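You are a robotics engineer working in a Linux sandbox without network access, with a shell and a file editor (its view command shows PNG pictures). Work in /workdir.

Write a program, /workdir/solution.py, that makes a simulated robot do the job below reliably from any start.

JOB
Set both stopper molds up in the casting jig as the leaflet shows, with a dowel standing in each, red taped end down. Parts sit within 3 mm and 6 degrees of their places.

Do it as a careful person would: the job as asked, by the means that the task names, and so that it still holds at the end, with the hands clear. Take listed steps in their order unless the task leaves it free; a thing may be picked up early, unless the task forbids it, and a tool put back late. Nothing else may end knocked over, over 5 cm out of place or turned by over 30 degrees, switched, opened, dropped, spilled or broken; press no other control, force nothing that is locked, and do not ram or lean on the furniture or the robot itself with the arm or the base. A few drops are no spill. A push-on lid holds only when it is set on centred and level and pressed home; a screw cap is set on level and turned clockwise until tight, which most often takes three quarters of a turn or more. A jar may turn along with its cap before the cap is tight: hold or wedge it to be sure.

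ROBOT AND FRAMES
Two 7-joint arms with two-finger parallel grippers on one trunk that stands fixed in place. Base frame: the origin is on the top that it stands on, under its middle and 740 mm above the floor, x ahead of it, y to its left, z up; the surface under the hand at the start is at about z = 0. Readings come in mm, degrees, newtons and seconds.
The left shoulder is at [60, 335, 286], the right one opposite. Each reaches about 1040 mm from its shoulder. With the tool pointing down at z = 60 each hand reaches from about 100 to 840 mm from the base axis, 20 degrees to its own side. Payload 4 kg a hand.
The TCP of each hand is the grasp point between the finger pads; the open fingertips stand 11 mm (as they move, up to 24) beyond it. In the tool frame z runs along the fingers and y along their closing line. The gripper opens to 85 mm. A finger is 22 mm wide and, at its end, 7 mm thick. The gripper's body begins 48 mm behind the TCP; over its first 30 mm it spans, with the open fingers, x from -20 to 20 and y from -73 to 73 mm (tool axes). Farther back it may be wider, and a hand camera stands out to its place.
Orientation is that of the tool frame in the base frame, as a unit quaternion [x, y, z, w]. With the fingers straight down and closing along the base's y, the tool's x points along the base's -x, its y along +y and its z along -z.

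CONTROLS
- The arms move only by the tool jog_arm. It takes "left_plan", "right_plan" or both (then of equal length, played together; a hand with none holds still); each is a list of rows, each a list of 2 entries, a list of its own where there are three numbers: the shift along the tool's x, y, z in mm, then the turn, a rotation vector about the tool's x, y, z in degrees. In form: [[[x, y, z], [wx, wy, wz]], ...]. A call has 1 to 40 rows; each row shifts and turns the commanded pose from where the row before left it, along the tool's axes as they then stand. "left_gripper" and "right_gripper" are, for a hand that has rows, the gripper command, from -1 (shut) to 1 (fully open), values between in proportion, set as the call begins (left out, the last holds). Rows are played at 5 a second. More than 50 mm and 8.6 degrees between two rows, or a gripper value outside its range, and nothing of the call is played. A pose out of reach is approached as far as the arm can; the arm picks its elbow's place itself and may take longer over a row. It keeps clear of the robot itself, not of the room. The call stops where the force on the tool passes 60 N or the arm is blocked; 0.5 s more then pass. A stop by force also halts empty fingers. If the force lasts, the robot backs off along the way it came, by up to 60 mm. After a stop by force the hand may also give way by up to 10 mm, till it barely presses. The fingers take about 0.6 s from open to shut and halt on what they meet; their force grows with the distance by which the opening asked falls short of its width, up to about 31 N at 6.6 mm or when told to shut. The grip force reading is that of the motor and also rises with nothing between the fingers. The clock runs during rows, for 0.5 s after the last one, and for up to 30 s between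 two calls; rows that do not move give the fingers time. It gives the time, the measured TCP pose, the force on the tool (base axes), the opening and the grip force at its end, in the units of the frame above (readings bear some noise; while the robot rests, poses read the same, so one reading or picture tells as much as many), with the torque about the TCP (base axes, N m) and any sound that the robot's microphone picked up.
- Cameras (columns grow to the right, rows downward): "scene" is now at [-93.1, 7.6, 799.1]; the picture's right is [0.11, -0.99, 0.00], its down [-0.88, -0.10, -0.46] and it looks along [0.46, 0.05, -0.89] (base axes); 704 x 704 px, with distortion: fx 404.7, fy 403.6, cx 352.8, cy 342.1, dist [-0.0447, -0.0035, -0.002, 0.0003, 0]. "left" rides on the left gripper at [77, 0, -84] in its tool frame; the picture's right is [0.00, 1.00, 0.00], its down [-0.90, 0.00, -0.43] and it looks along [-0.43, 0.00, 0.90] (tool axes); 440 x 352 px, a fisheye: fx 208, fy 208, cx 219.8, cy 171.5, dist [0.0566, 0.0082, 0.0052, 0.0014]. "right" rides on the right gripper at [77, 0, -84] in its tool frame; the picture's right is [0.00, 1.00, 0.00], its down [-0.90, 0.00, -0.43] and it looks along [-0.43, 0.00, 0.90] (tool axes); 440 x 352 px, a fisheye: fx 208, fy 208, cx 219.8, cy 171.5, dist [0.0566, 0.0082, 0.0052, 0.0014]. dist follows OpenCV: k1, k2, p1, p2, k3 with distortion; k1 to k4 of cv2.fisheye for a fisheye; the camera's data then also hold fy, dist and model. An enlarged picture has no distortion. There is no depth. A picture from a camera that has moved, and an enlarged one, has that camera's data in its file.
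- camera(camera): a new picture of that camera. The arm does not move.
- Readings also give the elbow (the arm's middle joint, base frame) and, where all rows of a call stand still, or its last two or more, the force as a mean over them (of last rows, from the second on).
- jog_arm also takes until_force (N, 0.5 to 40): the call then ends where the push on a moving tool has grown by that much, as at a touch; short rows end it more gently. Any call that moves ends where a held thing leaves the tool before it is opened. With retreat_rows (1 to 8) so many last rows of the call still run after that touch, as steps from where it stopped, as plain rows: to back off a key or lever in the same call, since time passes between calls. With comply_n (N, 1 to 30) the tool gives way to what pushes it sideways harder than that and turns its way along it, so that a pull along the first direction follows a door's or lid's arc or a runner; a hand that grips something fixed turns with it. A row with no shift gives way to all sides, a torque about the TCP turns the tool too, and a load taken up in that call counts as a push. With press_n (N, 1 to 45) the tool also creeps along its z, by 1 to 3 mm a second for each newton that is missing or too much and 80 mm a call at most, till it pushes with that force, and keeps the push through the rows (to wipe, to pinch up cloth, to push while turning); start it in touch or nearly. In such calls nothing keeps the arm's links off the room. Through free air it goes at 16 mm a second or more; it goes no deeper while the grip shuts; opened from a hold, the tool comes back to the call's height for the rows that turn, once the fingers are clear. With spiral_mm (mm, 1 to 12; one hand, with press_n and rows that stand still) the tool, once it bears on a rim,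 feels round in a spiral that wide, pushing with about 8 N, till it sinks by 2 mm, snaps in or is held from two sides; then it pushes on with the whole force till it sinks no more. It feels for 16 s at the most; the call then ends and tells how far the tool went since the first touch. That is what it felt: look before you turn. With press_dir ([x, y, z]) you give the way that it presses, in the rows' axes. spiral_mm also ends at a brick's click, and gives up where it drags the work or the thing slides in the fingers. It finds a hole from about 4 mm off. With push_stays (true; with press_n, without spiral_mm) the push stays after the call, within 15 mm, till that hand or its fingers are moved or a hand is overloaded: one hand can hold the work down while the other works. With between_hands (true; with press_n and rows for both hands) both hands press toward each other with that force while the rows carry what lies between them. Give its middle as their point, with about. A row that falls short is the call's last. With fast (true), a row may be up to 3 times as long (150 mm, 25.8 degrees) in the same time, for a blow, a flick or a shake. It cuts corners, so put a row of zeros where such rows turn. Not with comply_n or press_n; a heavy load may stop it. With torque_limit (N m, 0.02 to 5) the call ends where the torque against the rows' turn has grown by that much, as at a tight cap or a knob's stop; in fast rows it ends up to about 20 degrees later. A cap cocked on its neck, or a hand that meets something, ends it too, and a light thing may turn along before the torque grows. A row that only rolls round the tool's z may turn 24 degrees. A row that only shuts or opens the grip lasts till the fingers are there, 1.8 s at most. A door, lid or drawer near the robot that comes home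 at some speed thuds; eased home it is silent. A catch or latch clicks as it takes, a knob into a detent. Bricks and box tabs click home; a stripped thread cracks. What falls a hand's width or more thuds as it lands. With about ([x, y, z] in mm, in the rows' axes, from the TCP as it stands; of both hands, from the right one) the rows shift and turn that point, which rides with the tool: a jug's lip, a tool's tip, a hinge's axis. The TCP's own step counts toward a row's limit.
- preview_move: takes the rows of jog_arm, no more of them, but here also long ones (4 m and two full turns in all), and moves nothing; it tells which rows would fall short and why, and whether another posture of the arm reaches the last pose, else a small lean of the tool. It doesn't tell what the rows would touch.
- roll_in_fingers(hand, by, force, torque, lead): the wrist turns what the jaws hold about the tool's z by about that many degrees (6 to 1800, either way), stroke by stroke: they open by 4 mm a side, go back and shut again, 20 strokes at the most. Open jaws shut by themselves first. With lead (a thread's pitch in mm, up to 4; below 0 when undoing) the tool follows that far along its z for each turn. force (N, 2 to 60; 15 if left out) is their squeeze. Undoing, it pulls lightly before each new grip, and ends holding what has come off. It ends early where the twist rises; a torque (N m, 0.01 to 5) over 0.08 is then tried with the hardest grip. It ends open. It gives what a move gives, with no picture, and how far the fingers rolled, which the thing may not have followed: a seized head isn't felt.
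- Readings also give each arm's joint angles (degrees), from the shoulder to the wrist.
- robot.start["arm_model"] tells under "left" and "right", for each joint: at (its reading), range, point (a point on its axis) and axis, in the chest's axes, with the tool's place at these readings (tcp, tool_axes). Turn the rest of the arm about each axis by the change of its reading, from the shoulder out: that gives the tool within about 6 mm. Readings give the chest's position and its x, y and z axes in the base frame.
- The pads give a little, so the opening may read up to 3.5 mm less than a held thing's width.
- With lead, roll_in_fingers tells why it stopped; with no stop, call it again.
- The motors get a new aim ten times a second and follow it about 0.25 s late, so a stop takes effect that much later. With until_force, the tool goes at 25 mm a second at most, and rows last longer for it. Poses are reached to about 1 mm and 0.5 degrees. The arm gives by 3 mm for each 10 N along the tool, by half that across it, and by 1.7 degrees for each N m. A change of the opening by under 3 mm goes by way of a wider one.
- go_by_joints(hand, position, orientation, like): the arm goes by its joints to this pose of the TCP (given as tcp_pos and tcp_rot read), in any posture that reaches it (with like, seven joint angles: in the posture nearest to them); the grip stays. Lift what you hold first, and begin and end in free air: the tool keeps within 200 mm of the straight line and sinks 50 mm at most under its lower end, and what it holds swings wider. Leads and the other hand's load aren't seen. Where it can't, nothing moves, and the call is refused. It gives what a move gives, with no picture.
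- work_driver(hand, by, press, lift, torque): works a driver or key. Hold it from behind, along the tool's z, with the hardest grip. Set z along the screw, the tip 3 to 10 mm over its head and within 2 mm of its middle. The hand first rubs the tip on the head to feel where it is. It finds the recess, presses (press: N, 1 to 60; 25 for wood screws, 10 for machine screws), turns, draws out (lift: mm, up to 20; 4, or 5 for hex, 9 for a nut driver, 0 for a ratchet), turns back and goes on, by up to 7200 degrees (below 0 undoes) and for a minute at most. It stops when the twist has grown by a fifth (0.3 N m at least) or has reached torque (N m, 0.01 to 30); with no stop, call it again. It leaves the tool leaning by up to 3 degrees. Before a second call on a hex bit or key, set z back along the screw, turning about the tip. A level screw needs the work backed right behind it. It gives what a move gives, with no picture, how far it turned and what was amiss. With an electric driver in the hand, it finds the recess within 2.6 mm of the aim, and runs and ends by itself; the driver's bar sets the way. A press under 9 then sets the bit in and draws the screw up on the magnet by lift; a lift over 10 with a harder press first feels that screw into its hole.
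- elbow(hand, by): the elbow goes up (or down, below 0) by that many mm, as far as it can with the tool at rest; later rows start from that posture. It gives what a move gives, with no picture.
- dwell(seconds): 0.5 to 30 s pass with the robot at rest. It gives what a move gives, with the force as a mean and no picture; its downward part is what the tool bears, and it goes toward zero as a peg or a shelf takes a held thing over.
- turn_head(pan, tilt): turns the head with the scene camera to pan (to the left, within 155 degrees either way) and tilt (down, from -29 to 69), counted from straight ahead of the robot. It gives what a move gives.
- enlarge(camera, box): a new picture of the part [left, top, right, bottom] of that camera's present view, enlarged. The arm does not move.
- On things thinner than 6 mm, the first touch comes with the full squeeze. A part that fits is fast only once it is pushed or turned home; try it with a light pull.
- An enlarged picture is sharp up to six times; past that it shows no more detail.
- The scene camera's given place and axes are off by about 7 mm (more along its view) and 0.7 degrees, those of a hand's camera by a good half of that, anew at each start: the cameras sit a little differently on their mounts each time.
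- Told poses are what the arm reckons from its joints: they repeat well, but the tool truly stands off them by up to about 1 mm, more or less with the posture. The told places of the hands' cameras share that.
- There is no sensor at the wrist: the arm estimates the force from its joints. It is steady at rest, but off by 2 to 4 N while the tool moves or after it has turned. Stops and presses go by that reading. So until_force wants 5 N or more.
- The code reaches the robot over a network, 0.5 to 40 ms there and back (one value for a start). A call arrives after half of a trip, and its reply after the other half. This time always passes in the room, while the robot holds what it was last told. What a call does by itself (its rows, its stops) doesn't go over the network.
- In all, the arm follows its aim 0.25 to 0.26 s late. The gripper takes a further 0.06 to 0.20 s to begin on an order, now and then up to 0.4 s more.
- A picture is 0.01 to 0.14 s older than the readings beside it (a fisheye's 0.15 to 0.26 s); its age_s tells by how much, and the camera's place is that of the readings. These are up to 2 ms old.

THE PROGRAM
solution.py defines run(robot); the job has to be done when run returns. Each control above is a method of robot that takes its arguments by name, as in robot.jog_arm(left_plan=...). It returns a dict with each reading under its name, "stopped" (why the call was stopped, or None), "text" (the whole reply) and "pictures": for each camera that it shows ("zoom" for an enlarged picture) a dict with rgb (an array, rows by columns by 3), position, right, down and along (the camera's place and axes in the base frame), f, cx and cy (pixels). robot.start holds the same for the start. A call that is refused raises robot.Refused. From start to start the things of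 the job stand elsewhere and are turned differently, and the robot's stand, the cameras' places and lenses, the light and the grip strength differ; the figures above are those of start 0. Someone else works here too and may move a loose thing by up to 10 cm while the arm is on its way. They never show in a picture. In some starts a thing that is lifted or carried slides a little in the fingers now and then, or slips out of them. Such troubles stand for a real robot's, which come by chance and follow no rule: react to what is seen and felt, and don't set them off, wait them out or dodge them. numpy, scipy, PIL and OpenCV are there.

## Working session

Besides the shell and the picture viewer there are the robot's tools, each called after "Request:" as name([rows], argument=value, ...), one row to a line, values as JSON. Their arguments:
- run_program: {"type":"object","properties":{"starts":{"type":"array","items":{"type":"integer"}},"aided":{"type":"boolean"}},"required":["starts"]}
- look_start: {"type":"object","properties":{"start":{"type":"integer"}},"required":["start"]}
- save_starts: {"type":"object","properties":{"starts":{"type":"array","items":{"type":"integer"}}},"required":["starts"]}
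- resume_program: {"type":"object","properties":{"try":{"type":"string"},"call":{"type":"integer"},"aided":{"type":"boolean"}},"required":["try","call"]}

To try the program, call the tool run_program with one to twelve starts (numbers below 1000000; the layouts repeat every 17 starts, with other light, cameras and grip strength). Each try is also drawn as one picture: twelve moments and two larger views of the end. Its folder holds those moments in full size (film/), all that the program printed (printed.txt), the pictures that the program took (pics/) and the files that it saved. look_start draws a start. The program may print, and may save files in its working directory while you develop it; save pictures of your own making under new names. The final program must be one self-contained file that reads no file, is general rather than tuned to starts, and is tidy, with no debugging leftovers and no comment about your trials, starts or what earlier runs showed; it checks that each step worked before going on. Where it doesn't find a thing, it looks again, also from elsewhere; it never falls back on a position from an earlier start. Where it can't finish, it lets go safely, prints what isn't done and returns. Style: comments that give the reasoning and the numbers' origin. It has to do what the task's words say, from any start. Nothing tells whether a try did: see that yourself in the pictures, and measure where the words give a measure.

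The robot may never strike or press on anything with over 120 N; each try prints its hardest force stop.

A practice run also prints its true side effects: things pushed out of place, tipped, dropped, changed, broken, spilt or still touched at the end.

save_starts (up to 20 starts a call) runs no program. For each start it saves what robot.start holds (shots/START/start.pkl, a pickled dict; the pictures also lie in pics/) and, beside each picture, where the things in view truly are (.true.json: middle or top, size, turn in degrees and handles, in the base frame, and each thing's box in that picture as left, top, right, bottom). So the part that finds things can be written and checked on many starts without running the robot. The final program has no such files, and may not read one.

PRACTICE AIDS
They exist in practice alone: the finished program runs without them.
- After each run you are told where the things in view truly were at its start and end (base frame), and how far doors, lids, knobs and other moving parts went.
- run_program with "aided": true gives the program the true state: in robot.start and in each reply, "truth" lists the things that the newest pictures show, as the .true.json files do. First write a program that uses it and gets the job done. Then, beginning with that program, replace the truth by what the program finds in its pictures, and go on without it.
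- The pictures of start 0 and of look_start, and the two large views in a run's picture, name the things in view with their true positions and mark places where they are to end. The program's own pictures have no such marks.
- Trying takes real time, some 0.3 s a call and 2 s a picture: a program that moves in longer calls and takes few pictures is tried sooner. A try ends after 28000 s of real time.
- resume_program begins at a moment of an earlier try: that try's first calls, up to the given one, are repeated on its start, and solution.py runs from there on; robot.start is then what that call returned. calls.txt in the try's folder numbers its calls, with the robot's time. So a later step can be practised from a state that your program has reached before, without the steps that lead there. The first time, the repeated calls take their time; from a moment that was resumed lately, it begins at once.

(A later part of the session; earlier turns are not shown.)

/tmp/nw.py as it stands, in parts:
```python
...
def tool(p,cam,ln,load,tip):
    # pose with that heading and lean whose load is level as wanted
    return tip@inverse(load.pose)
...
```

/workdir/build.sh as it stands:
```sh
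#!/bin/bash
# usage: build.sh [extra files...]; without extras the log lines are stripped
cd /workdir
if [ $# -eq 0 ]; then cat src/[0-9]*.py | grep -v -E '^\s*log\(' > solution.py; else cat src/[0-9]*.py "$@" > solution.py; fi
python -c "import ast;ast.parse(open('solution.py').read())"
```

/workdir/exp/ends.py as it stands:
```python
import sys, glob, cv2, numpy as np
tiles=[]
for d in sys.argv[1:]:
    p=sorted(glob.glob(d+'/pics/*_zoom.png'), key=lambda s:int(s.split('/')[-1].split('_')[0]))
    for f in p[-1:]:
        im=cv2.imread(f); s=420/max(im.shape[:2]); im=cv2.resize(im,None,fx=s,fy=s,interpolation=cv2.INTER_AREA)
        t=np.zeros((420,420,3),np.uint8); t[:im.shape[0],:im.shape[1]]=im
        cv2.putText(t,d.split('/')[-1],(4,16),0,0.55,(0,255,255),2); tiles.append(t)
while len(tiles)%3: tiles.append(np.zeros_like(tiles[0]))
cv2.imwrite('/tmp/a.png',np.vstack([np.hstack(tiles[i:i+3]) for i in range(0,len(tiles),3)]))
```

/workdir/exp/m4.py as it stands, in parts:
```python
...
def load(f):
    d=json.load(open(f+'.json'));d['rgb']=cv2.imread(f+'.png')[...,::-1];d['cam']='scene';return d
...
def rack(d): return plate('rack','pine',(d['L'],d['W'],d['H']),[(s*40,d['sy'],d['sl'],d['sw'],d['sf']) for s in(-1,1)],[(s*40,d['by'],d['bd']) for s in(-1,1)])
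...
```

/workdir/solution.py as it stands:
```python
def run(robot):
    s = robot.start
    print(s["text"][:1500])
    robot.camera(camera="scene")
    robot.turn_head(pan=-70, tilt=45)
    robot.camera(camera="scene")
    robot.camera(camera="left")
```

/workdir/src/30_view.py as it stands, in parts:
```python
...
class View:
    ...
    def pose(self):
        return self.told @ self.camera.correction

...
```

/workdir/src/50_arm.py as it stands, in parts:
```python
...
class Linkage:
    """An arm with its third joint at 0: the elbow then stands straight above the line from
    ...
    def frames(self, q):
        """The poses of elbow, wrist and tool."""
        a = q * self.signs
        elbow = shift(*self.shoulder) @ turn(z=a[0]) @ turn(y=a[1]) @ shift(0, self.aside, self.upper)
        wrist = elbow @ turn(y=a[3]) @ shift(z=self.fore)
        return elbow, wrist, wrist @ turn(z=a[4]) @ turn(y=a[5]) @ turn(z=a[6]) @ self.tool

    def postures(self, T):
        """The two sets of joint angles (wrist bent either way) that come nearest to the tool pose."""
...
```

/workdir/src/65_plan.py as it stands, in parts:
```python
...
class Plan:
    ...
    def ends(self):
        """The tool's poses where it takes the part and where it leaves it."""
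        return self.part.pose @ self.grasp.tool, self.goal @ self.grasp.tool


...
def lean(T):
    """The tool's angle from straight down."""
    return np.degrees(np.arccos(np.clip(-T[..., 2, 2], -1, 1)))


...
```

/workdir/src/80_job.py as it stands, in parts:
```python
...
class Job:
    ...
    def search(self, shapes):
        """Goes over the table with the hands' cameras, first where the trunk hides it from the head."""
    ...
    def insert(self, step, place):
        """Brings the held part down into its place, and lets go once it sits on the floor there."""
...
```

View /tmp/a.png

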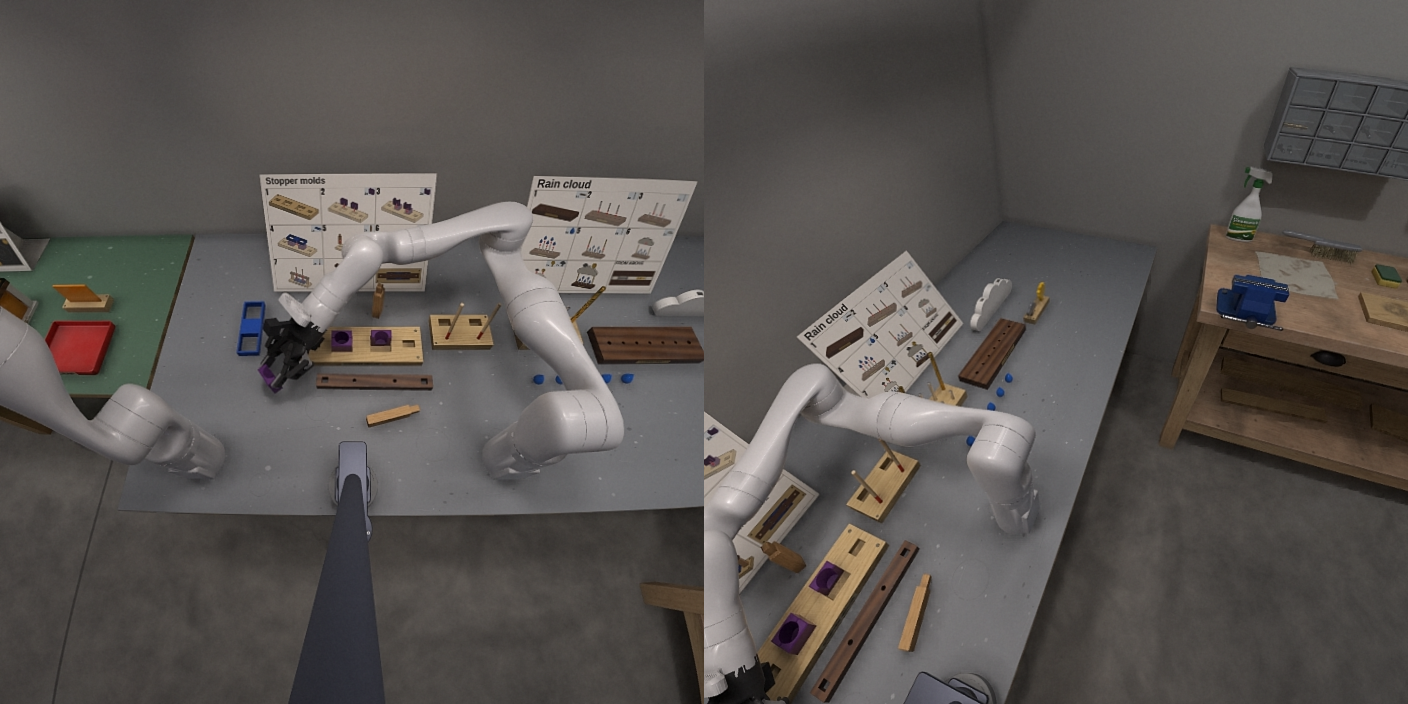

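```bash
cd /workdir && grep -h "leant" runs/026_start3/calls.log runs/035_start10/calls.log | cut -c1-900; cat > exp/elb.py <<'E'
import re,glob,ast,numpy as np,sys
n=0
for f in sorted(glob.glob('runs/*/calls.log')):
    if int(f[5:8])<int(sys.argv[1]): continue
    prev={}
    for line in open(f):
        m=re.match(r'(\d+) (\w+) (\{.*?\}) ',line)
        if not m: continue
        for s in ('left','right'):
            e=re.search(s+r'_elbow: (\[.*?\])',line); q=re.search(s+r'_joint angles: (\[.*?\])',line); p=re.search(s+r'_tcp_pos: (\[.*?\])',line)
            if not e: continue
            e=ast.literal_eval(e.group(1)); q=ast.literal_eval(q.group(1)); p=ast.literal_eval(p.group(1))
            if m.group(2)=='jog_arm' and s+'_plan' in m.group(3):
                n+=1
                if s in prev and e[2]<int(sys.argv[2]) and prev[s][0][2]-e[2]>40:
                    print(f[5:-10],m.group(1),m.group(3)[:22],'elb',prev[s][0][2],'->',e,'\n     q',prev[s][1],'->',q,'tcp',prev[s][2],p)
            prev[s]=(e,q,p)
print(n)
E
python exp/elb.py 15 480
```

```text
214 jog_arm {'left_plan': 13, 'left_gripper': -1.0, 'until_force': 6.0} time_s: 359.1 | left_tcp_pos: [487.8, 368.9, 41.0] | left_tcp_rot: [-0.561, 0.563, -0.422, -0.437] | left_contact_force: [0.3, 1.5, -0.8] | left_ft_torque: [-0.16, -0.04, 0.03] | left_finger_gap: 22.0 | left_grasp_force: 33.7 | left_joint angles: [-47.0, 75.8, -16.3, 78.2, -36.8, 84.5, 149.6] | left_elbow: [334.0, 632.2, 391.0] | right_tcp_pos: [153.2, -789.8, 382.0] | right_tcp_rot: [0.966, 0.258, 0.001, 0.001] | right_contact_force: [-0.6, -2.7, -0.8] | right_ft_torque: [0.35, -0.29, -0.06] | right_finger_gap: 59.6 | right_grasp_force: 0.1 | right_joint angles: [-60.3, 22.5, 30.6, 66.7, -11.5, 93.4, 118.2] | right_elbow: [135.9, -476.3, 672.9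] | left joints allow a turn about the tool's z of: [90.0, -340.0] | the left forearm leant on something, up to 20 N | chest position: [0.0, -0.1, 285.8] | chest axes: [[1.0, 0
215 jog_arm {'left_plan': 1, 'left_gripper': np.float64(-0.2517647058823529)} time_s: 360.0 | left_tcp_pos: [487.3, 368.9, 40.8] | left_tcp_rot: [-0.56, 0.564, -0.422, -0.436] | left_contact_force: [0.1, 1.3, -0.7] | left_mean force: [0.06, 1.4, -0.63] | left_ft_torque: [-0.24, 0.0, 0.08] | left_finger_gap: 31.6 | left_grasp_force: 0.0 | left_joint angles: [-47.0, 75.8, -16.3, 78.2, -36.7, 84.6, 149.7] | left_elbow: [334.0, 632.2, 391.0] | right_tcp_pos: [153.2, -789.8, 382.0] | right_tcp_rot: [0.966, 0.258, 0.001, 0.001] | right_contact_force: [-0.7, -2.7, -0.7] | right_mean force: [-0.69, -2.75, -0.73] | right_ft_torque: [0.35, -0.29, -0.04] | right_finger_gap: 59.6 | right_grasp_force: 0.1 | right_joint angles: [-60.3, 22.5, 30.6, 66.7, -11.5, 93.4, 118.2] | right_elbow: [135.9, -476.3, 672.9] | left joints allow a turn about the tool's z of: [90.0, -340.0] | the left forearm leant on
216 jog_arm {'left_plan': 7, 'left_gripper': np.float64(-0.2517647058823529)} time_s: 361.4 | left_tcp_pos: [489.6, 401.2, 54.2] | left_tcp_rot: [-0.559, 0.57, -0.419, -0.432] | left_contact_force: [-0.5, -0.3, -1.2] | left_ft_torque: [-0.14, 0.01, 0.08] | left_finger_gap: 31.6 | left_grasp_force: 0.0 | left_joint angles: [-48.5, 75.1, -15.8, 73.6, -35.0, 89.2, 147.7] | left_elbow: [325.1, 638.2, 395.0] | right_tcp_pos: [153.3, -789.8, 382.1] | right_tcp_rot: [0.966, 0.258, 0.001, 0.001] | right_contact_force: [-0.2, -1.7, -0.6] | right_ft_torque: [0.08, -0.09, -0.11] | right_finger_gap: 59.6 | right_grasp_force: 0.0 | right_joint angles: [-60.3, 22.5, 30.6, 66.7, -11.5, 93.4, 118.2] | right_elbow: [135.9, -476.3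, 672.9] | left joints allow a turn about the tool's z of: [100.0, -340.0] | the left forearm leant on something, up to 40 N | chest position: [0.0, -0.1, 285.8] | chest axes: [[
218 jog_arm {'left_plan': 20, 'left_gripper': np.float64(-0.2517647058823529)} time_s: 366.2 | left_tcp_pos: [150.1, 789.5, 379.8] | left_tcp_rot: [0.966, -0.259, -0.002, 0.0] | left_contact_force: [1.7, -1.7, -2.9] | left_ft_torque: [0.34, 0.33, 0.06] | left_finger_gap: 31.6 | left_grasp_force: 0.0 | left_joint angles: [-72.2, 21.3, 11.0, 66.7, -3.8, 92.2, 112.2] | left_elbow: [101.8, 479.0, 677.0] | right_tcp_pos: [153.3, -789.8, 382.1] | right_tcp_rot: [0.966, 0.258, 0.001, 0.001] | right_contact_force: [0.0, -0.7, -1.6] | right_ft_torque: [0.02, -0.15, -0.26] | right_finger_gap: 59.6 | right_grasp_force: 0.2 | right_joint angles: [-60.3, 22.5, 30.6, 66.7, -11.5, 93.4, 118.2] | right_elbow: [135.9, -476.3, 672.9] | left joints allow a turn about the tool's z of: [70.0, -320.0] | the left forearm leant on something, up to 5 N | chest position: [0.0, -0.1, 285.8] | chest axes: [[1.0, 0.
131 jog_arm {'left_plan': 23, 'left_gripper': -1.0} time_s: 232.7 | left_tcp_pos: [472.0, 387.6, 100.0] | left_tcp_rot: [0.737, -0.292, 0.247, -0.558] | left_contact_force: [2.3, 5.2, -3.7] | left_ft_torque: [0.21, -0.34, -0.13] | left_finger_gap: 53.8 | left_grasp_force: 39.2 | left_joint angles: [89.1, 103.2, 73.4, 141.3, 37.1, -17.8, -59.3] | left_elbow: [76.0, -77.9, 183.9] | right_tcp_pos: [154.0, -790.1, 379.0] | right_tcp_rot: [0.966, 0.26, 0.001, 0.001] | right_contact_force: [0.1, -0.6, 1.0] | right_ft_torque: [0.04, 0.09, -0.35] | right_finger_gap: 85.0 | right_grasp_force: 0.0 | right_joint angles: [-55.5, 23.7, 38.9, 67.3, -14.7, 93.8, 121.1] | right_elbow: [151.9, -476.0, 670.1] | left joints allow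 a turn about the tool's z of: [40.0, -230.0] | the left forearm leant on something, up to 55 N | chest position: [0.2, -0.0, 285.9] | chest axes: [[1.0, 0.0, 0.0], [0.0, 1.0, 0.0]
132 elbow {'hand': 'left', 'by': 200} time_s: 238.1 | left_tcp_pos: [471.7, 387.7, 100.0] | left_tcp_rot: [0.735, -0.292, 0.247, -0.56] | left_contact_force: [2.2, 5.3, -5.6] | left_ft_torque: [0.35, -0.46, -0.24] | left_finger_gap: 53.8 | left_grasp_force: 38.7 | left_joint angles: [71.2, 76.4, 43.2, 140.8, -64.9, -36.2, 46.0] | left_elbow: [199.0, -55.9, 380.0] | right_tcp_pos: [154.0, -790.1, 379.0] | right_tcp_rot: [0.966, 0.26, 0.001, 0.001] | right_contact_force: [0.2, -0.6, 0.8] | right_ft_torque: [0.1, 0.17, -0.38] | right_finger_gap: 85.0 | right_grasp_force: 0.0 | right_joint angles: [-55.5, 23.7, 38.9, 67.3, -14.7, 93.8, 121.1] | right_elbow: [151.9, -476.0, 670.1] | the left forearm leant on something, up to 10 N | chest position: [0.2, -0.0, 285.9] | chest axes: [[1.0, 0.0, 0.0], [0.0, 1.0, 0.0], [0.0, 0.0, 1.0]] | head pan, tilt: [0.0, 61.9] | hardest press of base, trunk o
226 jog_arm {'left_plan': 31, 'left_gripper': -1.0} time_s: 390.3 | left_tcp_pos: [470.5, 388.9, 123.5] | left_tcp_rot: [0.713, -0.285, 0.251, -0.589] | left_contact_force: [2.6, 5.0, -5.1] | left_ft_torque: [0.39, -0.26, -0.21] | left_finger_gap: 53.8 | left_grasp_force: 38.7 | left_joint angles: [90.2, 102.8, 73.2, 141.3, 31.3, -12.9, -52.9] | left_elbow: [68.0, -78.9, 186.9] | right_tcp_pos: [154.1, -790.0, 378.9] | right_tcp_rot: [0.966, 0.26, 0.001, 0.001] | right_contact_force: [1.8, -2.4, 0.1] | right_ft_torque: [0.27, 0.17, -0.4] | right_finger_gap: 85.0 | right_grasp_force: 0.1 | right_joint angles: [-55.6, 23.6, 38.6, 67.3, -14.6, 93.7, 121.0] | right_elbow: [151.9, -476.0, 670.1] | left joints allow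 a turn about the tool's z of: [50.0, -230.0] | the left forearm leant on something, up to 71 N | chest position: [0.2, -0.0, 285.9] | chest axes: [[1.0, 0.0, 0.0], [0.0, 1.0, 0.0],
256 jog_arm {'left_plan': 33, 'left_gripper': -1.0} time_s: 451.0 | left_tcp_pos: [470.2, 389.9, 103.9] | left_tcp_rot: [0.715, -0.282, 0.253, -0.588] | left_contact_force: [-0.2, 7.5, -0.3] | left_ft_torque: [-0.28, 0.29, -1.01] | left_finger_gap: 53.8 | left_grasp_force: 38.7 | left_joint angles: [88.9, 101.0, 66.4, 139.7, -0.1, -10.1, -25.5] | left_elbow: [77.0, -81.8, 199.9] | right_tcp_pos: [154.1, -790.0, 378.9] | right_tcp_rot: [0.966, 0.26, 0.001, 0.001] | right_contact_force: [1.9, -0.8, 1.1] | right_ft_torque: [0.14, 0.37, -0.33] | right_finger_gap: 85.0 | right_grasp_force: 0.1 | right_joint angles: [-55.6, 23.6, 38.6, 67.3, -14.6, 93.7, 121.0] | right_elbow: [151.9, -476.0, 670.1] | left joints allow a turn about the tool's z of: [100.0, -230.0] | the left forearm leant on something, up to 57 N | chest position: [0.2, -0.0, 285.9] | chest axes: [[1.0, 0.0, 0.0001], [0.0, 1.0,
257 elbow {'hand': 'left', 'by': 200} time_s: 455.9 | left_tcp_pos: [470.2, 390.4, 104.0] | left_tcp_rot: [0.713, -0.283, 0.252, -0.59] | left_contact_force: [-0.4, 6.9, -2.5] | left_ft_torque: [-0.12, 0.14, -0.97] | left_finger_gap: 53.8 | left_grasp_force: 39.0 | left_joint angles: [63.2, 74.0, 30.2, 139.0, -76.7, -51.8, 54.8] | left_elbow: [248.0, -29.2, 398.8] | right_tcp_pos: [154.1, -790.0, 378.9] | right_tcp_rot: [0.966, 0.26, 0.001, 0.001] | right_contact_force: [1.8, -0.8, 1.2] | right_ft_torque: [0.19, 0.33, -0.4] | right_finger_gap: 85.0 | right_grasp_force: 0.0 | right_joint angles: [-55.6, 23.6, 38.6, 67.3, -14.6, 93.7, 121.0] | right_elbow: [151.9, -476.0, 670.1] | the left forearm leant on something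, up to 15 N | chest position: [0.2, -0.0, 285.9] | chest axes: [[1.0, 0.0, 0.0], [0.0, 1.0, 0.0], [0.0, 0.0, 1.0]] | head pan, tilt: [0.0, 61.9] | hardest press of base, trunk 
021_start5 127 {'right_plan': 17, 'ri elb 607.0 -> [211.1, 24.0, 456.9] 
     q [61.4, 40.5, -12.3, 89.2, 10.6, 51.2, 12.8] -> [67.7, 65.9, 8.3, 35.4, -7.3, 78.8, -62.5] tcp [244.6, 148.6, 101.9] [348.3, 301.7, 86.8]
021_start9 228 {'right_plan': 14, 'ri elb 592.0 -> [221.9, 13.1, 467.1] 
     q [49.6, 43.4, -3.9, 89.7, 4.2, 46.8, 88.7] -> [65.6, 64.1, 19.2, 44.5, -17.8, 73.0, -6.5] tcp [380.1, 78.3, 67.9] [405.2, 255.1, 66.7]
021_start9 258 {'left_plan': 23, 'lef elb 635.1 -> [257.9, 670.8, 433.1] 
     q [21.7, 34.3, -21.8, 133.1, 77.0, 42.1, 23.6] -> [-58.8, 70.1, -44.1, 88.6, -11.5, 63.8, 125.4] tcp [401.2, 250.8, 67.6] [491.6, 355.6, 76.4]
022_start8 143 {'left_plan': 37, 'lef elb 645.0 -> [397.9, 538.0, 425.1] 
     q [52.8, 31.1, 21.3, 125.1, -77.6, 41.7, -43.8] -> [-30.9, 70.7, 2.8, 78.4, -56.6, 94.9, 155.8] tcp [298.2, -40.9, 104.5] [531.3, 329.0, 78.5]
022_start8 411 {'right_plan': 14, 'ri elb 506.9 -> [147.1, 48.0, 449.1] 
     q [83.3, 58.1, 17.9, 76.4, 43.5, 11.0, -73.7] -> [77.9, 67.0, 13.2, 63.9, 42.4, 13.7, -69.7] tcp [371.5, 386.6, 76.5] [404.9, 421.4, 28.0]
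025_start1 397 {'right_plan': 21, 'ri elb 705.9 -> [170.1, 50.9, 426.0] 
     q [2.1, -2.8, 20.3, 123.6, 0.9, 59.2, 152.3] -> [74.7, 70.3, 14.0, 21.2, 11.0, 106.9, 56.2] tcp [300.7, -409.9, 235.4] [354.9, 217.1, 150.3]
025_start10 103 {'right_plan': 37, 'ri elb 667.9 -> [117.0, 54.9, 446.1] 
     q [-54.9, 24.1, 40.0, 67.0, -15.1, 94.1, 121.8] -> [82.4, 67.2, 30.5, 23.0, -28.1, 92.4, -113.7] tcp [153.9, -790.3, 378.6] [213.4, 355.7, 148.2]
026_start14 208 {'left_plan': 40, 'lef elb 623.2 -> [387.9, 572.1, 390.0] 
     q [34.9, 36.4, 19.8, 111.4, -21.9, 50.5, -3.7] -> [-35.5, 75.2, 29.2, 139.8, -74.8, 98.0, -123.6] tcp [370.2, 174.1, 67.2] [357.1, 293.7, 85.5]
026_start14 515 {'right_plan': 16, 'ri elb 546.1 -> [249.0, -5.9, 477.2] 
     q [69.3, 51.9, -12.0, 65.0, 10.6, 64.0, -30.9] -> [60.6, 63.5, -29.2, 44.3, 26.0, 77.1, 54.8] tcp [218.6, 258.4, 100.3] [287.6, 298.1, 99.1]
026_start16 235 {'left_plan': 29, 'lef elb 642.1 -> [353.9, 627.9, 332.8] 
     q [-20.7, 32.5, -17.9, 142.4, 2.8, 35.3, -19.0] -> [-44.0, 84.4, -70.4, 89.5, 23.0, 81.5, 107.7] tcp [163.6, 309.8, 65.9] [382.0, 231.7, 78.9]
026_start3 209 {'left_plan': 23, 'lef elb 619.1 -> [321.9, 628.1, 425.0] 
     q [33.7, 37.3, 19.1, 100.9, -7.0, 57.7, 26.0] -> [-47.9, 70.9, -16.6, 81.7, -38.3, 85.3, 149.0] tcp [431.0, 211.4, 94.9] [486.0, 369.4, 80.0]
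027_start39 178 {'right_plan': 26, 'ri elb 637.2 -> [273.9, -18.9, 471.1] 
     q [64.1, 33.9, -26.5, 55.8, 14.3, 93.3, 32.7] -> [56.5, 64.4, -40.6, 50.9, 37.3, 75.0, 136.7] tcp [182.2, 188.7, 345.7] [279.1, 285.4, 84.2]
028_start2 243 {'left_plan': 8, 'left elb 504.0 -> [477.0, 367.0, 331.0] 
     q [12.4, 59.2, -35.8, 144.4, 123.4, 78.5, -175.3] -> [-3.7, 84.7, -74.1, 144.9, 116.3, 117.2, -155.9] tcp [451.8, 243.4, 26.4] [440.2, 239.3, 39.6]
028_start2 291 {'right_plan': 22, 'ri elb 617.1 -> [399.8, -149.9, 455.0] 
     q [69.8, 38.0, 10.0, 130.2, -137.4, 35.8, -19.2] -> [28.8, 66.4, -14.9, 101.4, -72.7, 61.4, -90.8] tcp [209.2, 166.7, 82.2] [209.4, 167.5, 63.0]
028_start6 173 {'left_plan': 39, 'lef elb 687.9 -> [216.9, -52.9, 364.1] 
     q [68.5, 17.1, 9.1, 138.5, 76.9, 10.9, 68.6] -> [69.0, 78.5, 67.3, 92.6, -12.4, 63.1, -101.7] tcp [300.3, 43.0, 122.6] [487.8, 306.8, 79.5]
028_start6 628 {'right_plan': 36, 'ri elb 674.1 -> [162.0, 31.0, 475.9] 
     q [-62.4, 22.4, 27.0, 66.6, -9.8, 93.3, 117.2] -> [75.0, 63.4, -16.2, 38.7, 45.2, 78.0, 89.0] tcp [151.6, -789.7, 380.8] [336.1, 341.2, 150.2]
028_start6 634 {'right_plan': 15, 'ri elb 441.8 -> [204.8, 49.0, 399.1] 
     q [72.1, 68.4, -15.1, 39.0, 45.9, 72.0, 88.5] -> [69.9, 74.6, -14.2, 36.0, 46.5, 67.5, 89.4] tcp [375.2, 340.3, 87.4] [411.0, 340.4, 26.7]
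028_start7 667 {'right_plan': 30, 'ri elb 677.9 -> [272.9, -21.0, 476.0] 
     q [9.1, 21.1, 13.6, 130.8, -6.6, 28.8, 97.8] -> [56.3, 63.4, -17.8, 47.8, 17.3, 70.5, 155.0] tcp [360.5, -346.5, 93.2] [370.1, 261.8, 64.4]
029_start55 600 {'right_plan': 30, 'ri elb 555.1 -> [364.9, -546.8, 477.0] 
     q [-38.2, 50.9, -60.0, 106.3, -29.5, 66.9, 119.4] -> [-34.2, 63.7, -52.5, 108.8, -23.7, 57.0, 128.2] tcp [344.5, -87.2, 291.6] [344.3, -85.9, 179.4]
029_start56 279 {'right_plan': 34, 'ri elb 670.9 -> [190.0, 39.0, 440.0] 
     q [-57.3, 23.1, 35.4, 67.3, -13.0, 93.3, 119.9] -> [71.4, 68.8, -21.2, 27.8, 39.8, 98.2, 147.2] tcp [152.9, -789.7, 379.3] [325.6, 266.1, 133.1]
029_start56 475 {'right_plan': 40, 'ri elb 586.9 -> [425.2, -162.1, 410.1] 
     q [-2.1, 44.2, 1.8, 98.2, -23.6, 63.1, -26.3] -> [25.9, 73.6, -58.4, 93.6, -17.6, -17.2, 80.1] tcp [436.8, -245.2, 70.5] [330.3, 361.3, 98.0]
029_start61 96 {'right_plan': 38, 'ri elb 670.1 -> [111.1, 60.0, 435.9] 
     q [-56.2, 23.5, 38.3, 67.3, -14.6, 93.7, 121.3] -> [83.5, 68.6, 32.3, 26.4, -29.6, 88.6, -112.8] tcp [151.6, -790.2, 379.6] [215.2, 356.6, 116.1]
029_start61 854 {'left_plan': 38, 'lef elb 617.1 -> [359.1, 617.1, 361.9] 
     q [72.1, 38.2, -9.2, 117.2, 4.6, -4.6, 7.3] -> [-42.4, 80.4, -78.8, 66.5, 48.9, 95.9, 113.2] tcp [135.8, -207.3, 66.6] [536.2, 386.1, 66.3]
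029_start63 299 {'right_plan': 14, 'ri elb 508.8 -> [329.9, -62.8, 466.9] 
     q [37.4, 58.5, -35.6, 91.1, -55.2, -1.6, -82.1] -> [45.6, 64.8, -28.8, 80.8, -56.9, 1.5, -83.1] tcp [333.7, 327.3, 73.2] [328.8, 377.0, 25.2]
029_start63 513 {'right_plan': 24, 'ri elb 527.9 -> [411.9, -158.9, 440.9] 
     q [73.0, 54.9, -1.0, 71.8, 39.2, 47.1, 88.7] -> [26.9, 68.9, -39.8, 67.8, -29.7, 54.1, 110.0] tcp [379.4, 263.6, 70.5] [304.0, 287.5, 125.7]
029_start66 338 {'right_plan': 27, 'ri elb 571.0 -> [452.0, -379.9, 430.0] 
     q [65.1, 47.5, -15.0, 92.7, 26.9, 70.5, 13.9] -> [-6.0, 70.8, -64.4, 111.7, -9.8, -7.5, 84.9] tcp [243.7, 13.4, 69.7] [410.6, 161.1, 124.8]
030_start0 86 {'right_plan': 33, 'ri elb 668.0 -> [261.9, 16.9, 412.0] 
     q [-98.3, 25.2, -34.7, 64.7, 14.4, 94.0, 97.6] -> [60.8, 73.1, -32.8, 29.8, 15.3, 107.2, -33.4] tcp [153.9, -790.4, 381.9] [217.6, 212.1, 101.6]
030_start0 100 {'right_plan': 29, 'ri elb 465.1 -> [404.1, -95.0, 342.9] 
     q [67.6, 64.9, -3.1, 47.2, -9.5, 95.5, -23.9] -> [35.3, 82.8, -48.1, 48.8, -1.8, 91.3, 119.9] tcp [192.7, 187.4, 79.2] [215.0, 180.9, 63.1]
030_start0 235 {'right_plan': 24, 'ri elb 525.0 -> [445.1, -257.0, 438.1] 
     q [63.1, 55.3, 8.6, 72.3, -33.2, 73.6, -41.6] -> [11.8, 69.4, -49.1, 100.8, -27.8, 32.1, 122.1] tcp [214.9, 180.3, 66.1] [221.8, 168.0, 78.8]
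030_start0 397 {'left_plan': 22, 'lef elb 586.9 -> [203.1, -59.0, 358.0] 
     q [42.4, 44.0, 22.9, 93.6, -40.3, 51.3, -66.4] -> [71.0, 79.4, 53.2, 88.2, 7.1, 74.2, -123.7] tcp [475.6, 16.1, 71.1] [450.6, 277.7, 89.3]
030_start11 236 {'left_plan': 36, 'lef elb 580.9 -> [367.0, 574.0, 438.1] 
     q [-12.0, 45.6, -15.3, 117.1, -63.8, 38.7, -30.5] -> [-37.4, 69.5, -49.8, 76.8, 14.8, 83.2, 127.0] tcp [451.4, 118.7, 70.5] [462.3, 311.2, 65.6]
030_start11 267 {'left_plan': 21, 'lef elb 564.8 -> [395.8, 542.0, 423.9] 
     q [-12.0, 48.1, 21.4, 133.7, -57.3, 74.4, -60.7] -> [-31.4, 70.6, 21.7, 138.2, -93.0, 97.3, -154.6] tcp [286.9, 204.8, 112.0] [438.4, 312.4, 78.7]
030_start13 72 {'left_plan': 24, 'lef elb 618.1 -> [211.9, -50.2, 385.9] 
     q [23.0, 37.7, 6.2, 111.7, 19.7, 54.9, 28.1] -> [69.4, 75.5, 60.1, 102.3, -5.8, 53.8, -109.6] tcp [379.4, 328.4, 79.2] [450.5, 335.9, 62.4]
030_start13 209 {'left_plan': 24, 'lef elb 608.0 -> [267.1, 16.1, 474.9] 
     q [-20.8, 39.9, 5.3, 110.2, -40.0, 51.8, -33.0] -> [57.6, 62.8, 35.5, 101.2, 21.5, 57.8, -136.8] tcp [449.4, 350.7, 68.5] [449.1, 323.8, 62.8]
030_start4 59 {'right_plan': 32, 'ri elb 667.8 -> [138.9, 36.1, 479.0] 
     q [-54.0, 24.3, 42.6, 67.2, -16.5, 94.4, 123.1] -> [78.7, 62.5, 12.6, 36.5, -7.5, 111.6, 7.3] tcp [151.0, -790.2, 379.5] [201.3, 179.7, 164.3]
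030_start4 72 {'right_plan': 24, 'ri elb 517.1 -> [381.1, -73.1, 376.0] 
     q [81.1, 56.5, 13.3, 66.4, -6.9, 88.4, 9.9] -> [39.6, 78.1, -30.4, 49.1, -17.5, 93.0, 127.4] tcp [189.1, 111.2, 84.4] [219.5, 180.4, 66.6]
030_start4 369 {'right_plan': 7, 'rig elb 619.9 -> [373.2, -52.9, 332.1] 
     q [24.1, 37.7, -23.7, 84.4, -28.2, 103.7, 135.1] -> [42.3, 84.0, -19.5, 31.1, -25.2, 106.8, 130.3] tcp [195.1, -10.4, 318.1] [273.0, 181.0, 57.7]
030_start4 951 {'left_plan': 5, 'left elb 501.1 -> [321.1, 49.0, 459.1] 
     q [44.8, 59.2, -0.2, 130.8, 58.5, 76.4, 106.1] -> [47.8, 65.7, -2.6, 137.3, 70.4, 82.8, 124.3] tcp [338.5, 412.5, 146.8] [372.0, 402.8, 162.5]
030_start4 953 {'left_plan': 5, 'left elb 459.1 -> [317.0, 23.0, 415.9] 
     q [47.8, 65.7, -2.6, 137.3, 70.4, 82.8, 124.3] -> [50.9, 72.1, -4.7, 143.9, 81.6, 89.3, 143.5] tcp [372.0, 402.8, 162.5] [402.3, 371.6, 162.1]
030_start4 955 {'left_plan': 2, 'left elb 415.9 -> [321.9, 8.9, 359.1] 
     q [50.9, 72.1, -4.7, 143.9, 81.6, 89.3, 143.5] -> [51.6, 80.1, -3.3, 139.1, 82.2, 88.2, 140.3] tcp [402.3, 371.6, 162.1] [402.7, 372.0, 117.4]
030_start5 70 {'left_plan': 23, 'lef elb 631.9 -> [364.0, 556.0, 470.0] 
     q [30.6, 34.9, -15.1, 111.5, 15.4, 35.2, 34.1] -> [-35.8, 64.2, -4.7, 95.4, -8.7, 89.1, 82.6] tcp [369.4, 58.3, 66.9] [265.3, 389.1, 68.3]
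030_start5 665 {'right_plan': 2, 'rig elb 487.9 -> [154.0, 58.0, 420.0] 
     q [78.1, 61.1, 9.8, 30.6, -8.2, 88.5, -117.2] -> [77.2, 71.2, 9.6, 21.6, -9.0, 87.1, -117.7] tcp [228.7, 332.4, 170.8] [237.1, 362.0, 95.3]
030_start5 730 {'right_plan': 4, 'rig elb 606.1 -> [289.8, -32.2, 474.1] 
     q [37.9, 40.7, -14.7, 68.7, 10.5, 71.7, 57.0] -> [53.1, 63.7, -15.4, 28.6, 14.0, 88.4, 62.1] tcp [458.7, 73.1, 198.8] [440.9, 244.8, 157.9]
030_start8 72 {'left_plan': 31, 'lef elb 665.0 -> [313.9, 42.2, 457.9] 
     q [67.3, 25.7, -0.7, 129.0, 0.2, 25.0, 23.7] -> [49.4, 65.8, 6.1, 140.3, 99.7, 66.1, 61.6] tcp [178.0, 34.2, 70.9] [439.1, 364.3, 69.8]
033_start8 22 {'left_plan': 33, 'lef elb 689.1 -> [291.1, 632.9, 465.1] 
     q [29.3, 16.5, 14.1, 111.2, -25.9, 39.9, -123.1] -> [-51.5, 65.5, -51.0, 97.5, -15.3, 51.1, 117.4] tcp [470.9, 127.2, 207.7] [509.3, 243.8, 119.5]
035_start1 119 {'left_plan': 22, 'lef elb 638.0 -> [435.1, 257.0, 462.0] 
     q [6.4, 33.3, -9.5, 115.3, 9.1, 31.9, 156.8] -> [11.8, 65.1, 12.2, 102.4, -9.2, 90.0, 99.9] tcp [442.5, 237.0, 63.2] [212.2, 300.0, 82.7]
035_start1 144 {'right_plan': 39, 'ri elb 580.9 -> [27.9, 64.1, 430.2] 
     q [78.1, 45.4, 1.9, 87.7, -10.5, 32.9, -155.6] -> [95.5, 69.7, 16.5, 93.6, 114.7, 58.8, -78.8] tcp [172.7, 266.5, 67.1] [367.5, 309.8, 88.6]
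035_start10 131 {'left_plan': 23, 'lef elb 655.0 -> [76.0, -77.9, 183.9] 
     q [21.9, 28.5, 15.4, 126.7, -17.1, 26.2, 5.1] -> [89.1, 103.2, 73.4, 141.3, 37.1, -17.8, -59.3] tcp [391.0, 267.2, 63.3] [472.0, 387.6, 100.0]
035_start10 180 {'left_plan': 24, 'lef elb 638.9 -> [328.9, 43.9, 438.1] 
     q [-3.9, 33.2, -11.1, 115.6, 11.5, 32.0, -15.6] -> [47.6, 68.6, 12.5, 138.5, 103.7, 68.1, -119.2] tcp [450.0, 300.8, 63.8] [470.7, 390.6, 86.8]
035_start10 226 {'left_plan': 31, 'lef elb 597.1 -> [68.0, -78.9, 186.9] 
     q [1.4, 42.1, 11.1, 94.2, -10.4, 44.5, 58.5] -> [90.2, 102.8, 73.2, 141.3, 31.3, -12.9, -52.9] tcp [558.9, 377.7, 63.4] [470.5, 388.9, 123.5]
035_start10 256 {'left_plan': 33, 'lef elb 640.0 -> [77.0, -81.8, 199.9] 
     q [9.1, 32.6, 6.9, 115.6, -6.8, 32.4, 137.5] -> [88.9, 101.0, 66.4, 139.7, -0.1, -10.1, -25.5] tcp [451.6, 300.6, 64.1] [470.2, 389.9, 103.9]
035_start10 311 {'right_plan': 37, 'ri elb 670.2 -> [121.0, 55.1, 445.0] 
     q [-55.7, 23.6, 38.5, 67.3, -14.5, 93.7, 120.9] -> [81.9, 67.4, 28.1, 21.4, -26.0, 93.3, -114.5] tcp [154.3, -790.0, 378.8] [211.9, 356.3, 151.1]
035_start14 69 {'right_plan': 23, 'ri elb 611.8 -> [148.2, 51.9, 438.9] 
     q [91.7, 38.9, 21.6, 103.1, -8.2, 53.7, -146.6] -> [77.9, 68.6, 4.9, 32.7, 9.4, 72.9, -67.7] tcp [173.8, 40.6, 77.2] [297.8, 366.1, 78.1]
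035_start14 96 {'left_plan': 32, 'lef elb 666.9 -> [63.9, 735.1, 400.1] 
     q [-31.1, 24.9, 5.1, 138.3, -1.2, 31.3, 6.6] -> [-88.6, 73.8, 33.5, 135.3, -50.0, 85.0, -46.3] tcp [214.1, 445.1, 66.6] [203.1, 425.3, 84.9]
035_start14 136 {'left_plan': 37, 'lef elb 657.7 -> [-304.1, 528.1, 358.1] 
     q [-55.3, 27.6, 6.3, 142.7, -34.6, 39.7, -122.9] -> [-150.6, 80.7, -35.5, 131.5, 1.2, 49.2, 56.5] tcp [213.2, 393.1, 80.7] [181.1, 410.7, 88.5]
035_start7 82 {'right_plan': 36, 'ri elb 668.9 -> [150.0, 59.1, 419.8] 
     q [-54.6, 24.0, 41.3, 67.4, -15.7, 94.0, 122.5] -> [77.8, 71.1, 17.4, 22.8, -23.1, 100.4, -26.7] tcp [150.9, -790.0, 379.1] [188.7, 301.5, 103.2]
035_start7 117 {'left_plan': 25, 'lef elb 645.1 -> [333.0, 64.8, 465.9] 
     q [-13.8, 31.7, -16.9, 120.3, 16.9, 30.2, 93.9] -> [45.0, 64.7, -8.1, 126.0, 87.6, 82.7, 78.9] tcp [424.4, 334.7, 64.7] [471.5, 291.5, 85.5]
035_start7 142 {'left_plan': 14, 'lef elb 559.9 -> [350.0, 66.1, 440.1] 
     q [34.0, 49.6, -9.5, 122.3, 66.1, 79.7, 32.1] -> [43.1, 68.7, -11.8, 124.4, 87.2, 91.0, 76.8] tcp [419.5, 368.6, 144.3] [470.7, 290.3, 89.4]
11596
```

```bash
cd /workdir
for f in runs/*/calls.log; do m=$(grep -o "hardest press of base, trunk or arm so far: [0-9]*" $f | tail -1); [ -n "$m" ] && echo $f $m; done | grep -v ": 0$"; grep -h " preview_move " runs/035_start10/calls.log | sed -n '1p;20,26p' | cut -c1-500; sed -n '/SURROUND/,+12p' src/25_kit.py; grep -n -B8 SURROUNDINGS src/25_kit.py | head -40
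```

```text
runs/026_start3/calls.log hardest press of base, trunk or arm so far: 40
runs/035_start10/calls.log hardest press of base, trunk or arm so far: 68
11 preview_move {'left_plan': 9} every row is in reach
134 preview_move {'left_plan': 8} every row is in reach
144 preview_move {'left_plan': 8} left hand would fall short: row 4, 5, 6, 7, 8 (row 4: joint 6, 7 at its end (1 is at the shoulder); short by 20.0 mm and 1.0 degrees; another posture of the arm reaches the last pose)
145 preview_move {'left_plan': 8} left hand would fall short: row 5, 6, 7, 8 (row 5: joint 6, 7 at its end (1 is at the shoulder); short by 110.0 mm and 5.0 degrees; another posture of the arm reaches the last pose)
146 preview_move {'left_plan': 8} left hand would fall short: row 4, 5, 6, 7, 8 (row 4: joint 6, 7 at its end (1 is at the shoulder); short by 25.0 mm and 2.0 degrees; another posture of the arm reaches the last pose)
147 preview_move {'left_plan': 8} left hand would fall short: row 4, 5, 6, 7, 8 (row 4: joint 6, 7 at its end (1 is at the shoulder); short by 10.0 mm and 1.0 degrees; another posture of the arm reaches the last pose)
148 preview_move {'left_plan': 1} every row is in reach
150 preview_move {'left_plan': 1} every row is in reach
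SURROUNDINGS = [Shape("wall", None, [block(span(3000), (410, 900), (-100, 1200))], [])] + [
    Shape("next workplace", None, [block((s * 640, s * 1640), (-250, 500), (0, 280))], []) for s in SIDES]
# The part of the table that the hands reach, and a little more.
WORK_AREA = block((-100, 750), span(1300), span(10))


95-
96-
97-# The robot's own fixed parts: the foot, bracket and pole of the head, and the arms' bases.
98-TRUNK = Shape("trunk", None, [post(49, (0, 65)), block((-60, 77), span(62), (60, 116)),
99-                              Solid(np.r_[arc(22, 110, x=-5), arc(22, 720, x=-125)])], [])
100-ARM_BASE = Shape("arm base", None, [post(52, (0, 200)), post(85, (200, 345))], [])
101-# Round the jig, which is screwed to the table: the wall behind the table's edge, 410 mm off, and the
102-# next workplace to either side, where the head makes out little and a leaflet is the tallest thing.
103:SURROUNDINGS = [Shape("wall", None, [block(span(3000), (410, 900), (-100, 1200))], [])] + [
```

```bash
cd /workdir && cat runs/0[23]*/calls.log | tr '|' '\n' | grep -v "^[0-9]" | sed -E 's/-?[0-9]+(\.[0-9]+)?/N/g; s/(left|right)/S/g' | sort | uniq -c | sort -rn | cut -c1-220 | head -70
```

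```text
  32846  S_tcp_rot: [N, N, N, N] 
  32846  S_tcp_pos: [N, N, N] 
  32846  S_joint angles: [N, N, N, N, N, N, N] 
  32846  S_grasp_force: N 
  32846  S_ft_torque: [N, N, N] 
  32846  S_finger_gap: N 
  32846  S_elbow: [N, N, N] 
  32846  S_contact_force: [N, N, N] 
  16423  chest position: [N, N, N] 
  16423  chest axes: [[N, N, N], [N, N, N], [N, N, N]] 
  14653  head pan, tilt: [N, N]
  11596  S joints allow a turn about the tool's z of: [N, N] 
  11452  S_mean force: [N, N, N] 
   1770  head pan, tilt: [N, N] 
    690  stopped in row N (S hand): the force on the tool changed by as much as was asked; the commanded pose now lies on the row's line, as far along as the tool got
    629  hardest press of base, trunk or arm so far: N N 
    590  stops so far: N
    455  S hand out of reach, approached as far as the arm can: row N 
    405  stops so far: N, the hardest at N N
     58  the S tool went since the first touch: [N, N, N] 
     39  stops so far: N 
     31  stopped in row N (S hand): it sank and bears again, or is held from two sides; the commanded pose is now the measured one
     30  stops so far: N, the hardest at N N 
     23  heard: thud
     17  stopped in row N (S hand): the held thing S the tool; the commanded pose is now the measured one
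      9  the S forearm leant on something, up to N N 
      9  stopped in row N (S hand): the force on the tool passed its limit at N N (the readings are from after the stop); the commanded pose is now the measured one
      5  S hand out of reach, approached as far as the arm can: row N (row N: joint N, N at its end (N is at the shoulder); short by N mm and N degrees) 
      4  stopped in row N (S hand): the arm was blocked (forearm on something outside); the commanded pose is now the measured one
      4  heard: thud 
      2  S hand out of reach, approached as far as the arm can: row N (row N: joint N, N, N at its end (N is at the shoulder); short by N mm and N degrees) 
      2  S hand out of reach, approached as far as the arm can: row N (row N: joint N at its end (N is at the shoulder); short by N mm and N degrees) 
      1  stopped (S hand): the force on the tool passed its limit at N N (the readings are from after the stop); the commanded pose is now the measured one
      1  heard: thud, thud 
      1  S hand out of reach, approached as far as the arm can: row N (row N: the arm would meet the robot's body; short by N mm and N degrees) 
```

```bash
cd /workdir && ./build.sh && cat > exp/elb2.py <<'E'
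import re,glob,ast,numpy as np,sys,pickle
sys.path.insert(0,'.')
from solution import *
st=pickle.load(open('shots/0/start.pkl','rb'))
chest=pose(st["chest position"], np.transpose(st["chest axes"]))
L={s:Linkage(st['arm_model'][s],chest) for s in('left','right')}
R=[]
for f in sorted(glob.glob('runs/*/calls.log')):
    if not int(sys.argv[1])<=int(f[5:8]): continue
    prev={}
    for line in open(f):
        m=re.match(r'(\d+) (\w+) (\{.*?\}) ',line)
        if not m: continue
        for s in ('left','right'):
            g=lambda n: np.array(ast.literal_eval(re.search(s+'_'+n+r': (\[.*?\])',line).group(1)))
            if s+'_elbow' not in line: continue
            e,q=g('elbow'),g('joint angles'); T=pose(g('tcp_pos'),Rotation.from_quat(g('tcp_rot')).as_matrix())
            if m.group(2)=='jog_arm' and s+'_plan' in m.group(3) and s in prev:
                n=int(re.search(r"_plan': (\d+)",line).group(1))
                top=L[s].frames(L[s].postures(T)[0])[0][2,3]
                R.append((n,max(lean(T),lean(prev[s][2])),top,top-e[2],'until' in m.group(3),prev[s][1],q,prev[s][2],T,s,f,m.group(1)))
            prev[s]=(e,q,T)
pickle.dump(R,open('/tmp/elb.pkl','wb'))
A=np.array([r[:5] for r in R],float)
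for u in (0,1):
  for lo,hi in ((0,8),(8,20),(20,35),(35,50),(50,65),(65,100)):
    B=A[(A[:,1]>=lo)&(A[:,1]<hi)&(A[:,4]==u)&(A[:,0]>(3 if u else 10))]
    if len(B): print(u,lo,hi,len(B),'sink',np.percentile(B[:,3],[50,90,99,100]).round(),'z',np.percentile(B[:,2]-B[:,3],[0,1,10,50]).round(),'top',np.percentile(B[:,2],[0,10]).round())
print(L['left'].limits.T, L['left'].tool[:3,3])
E
python exp/elb2.py 21
```

```text
0 0 8 1824 sink [  4.  21.  55. 112.] z [436. 533. 632. 672.] top [443. 644.]
0 8 20 173 sink [ 2. 15. 37. 48.] z [420. 507. 598. 660.] top [422. 607.]
0 20 35 139 sink [  1.  10.  61. 152.] z [362. 417. 544. 661.] top [427. 558.]
0 35 50 72 sink [ 6. 36. 73. 79.] z [482. 484. 511. 617.] top [485. 543.]
0 50 65 50 sink [  7.  88. 158. 173.] z [333. 338. 408. 635.] top [396. 505.]
0 65 100 52 sink [  6.  71. 280. 281.] z [184. 185. 391. 612.] top [424. 439.]
1 0 8 1583 sink [  4.  23.  73. 140.] z [394. 464. 578. 631.] top [396. 596.]
1 8 20 206 sink [ 3. 19. 45. 51.] z [422. 428. 544. 620.] top [422. 566.]
1 20 35 111 sink [  1.  22. 146. 154.] z [341. 350. 517. 604.] top [404. 517.]
1 35 50 78 sink [12. 47. 77. 80.] z [415. 420. 470. 532.] top [452. 500.]
1 50 65 61 sink [ 33. 122. 168. 169.] z [304. 308. 348. 463.] top [368. 460.]
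1 65 100 35 sink [10. 74. 90. 91.] z [316. 318. 328. 403.] top [317. 376.]
[[-175. -126. -175.    2. -175. -117. -175.]
 [ 175.  126.  175.  145.  175.  117.  175.]] [  0.           0.         309.50030912]
```

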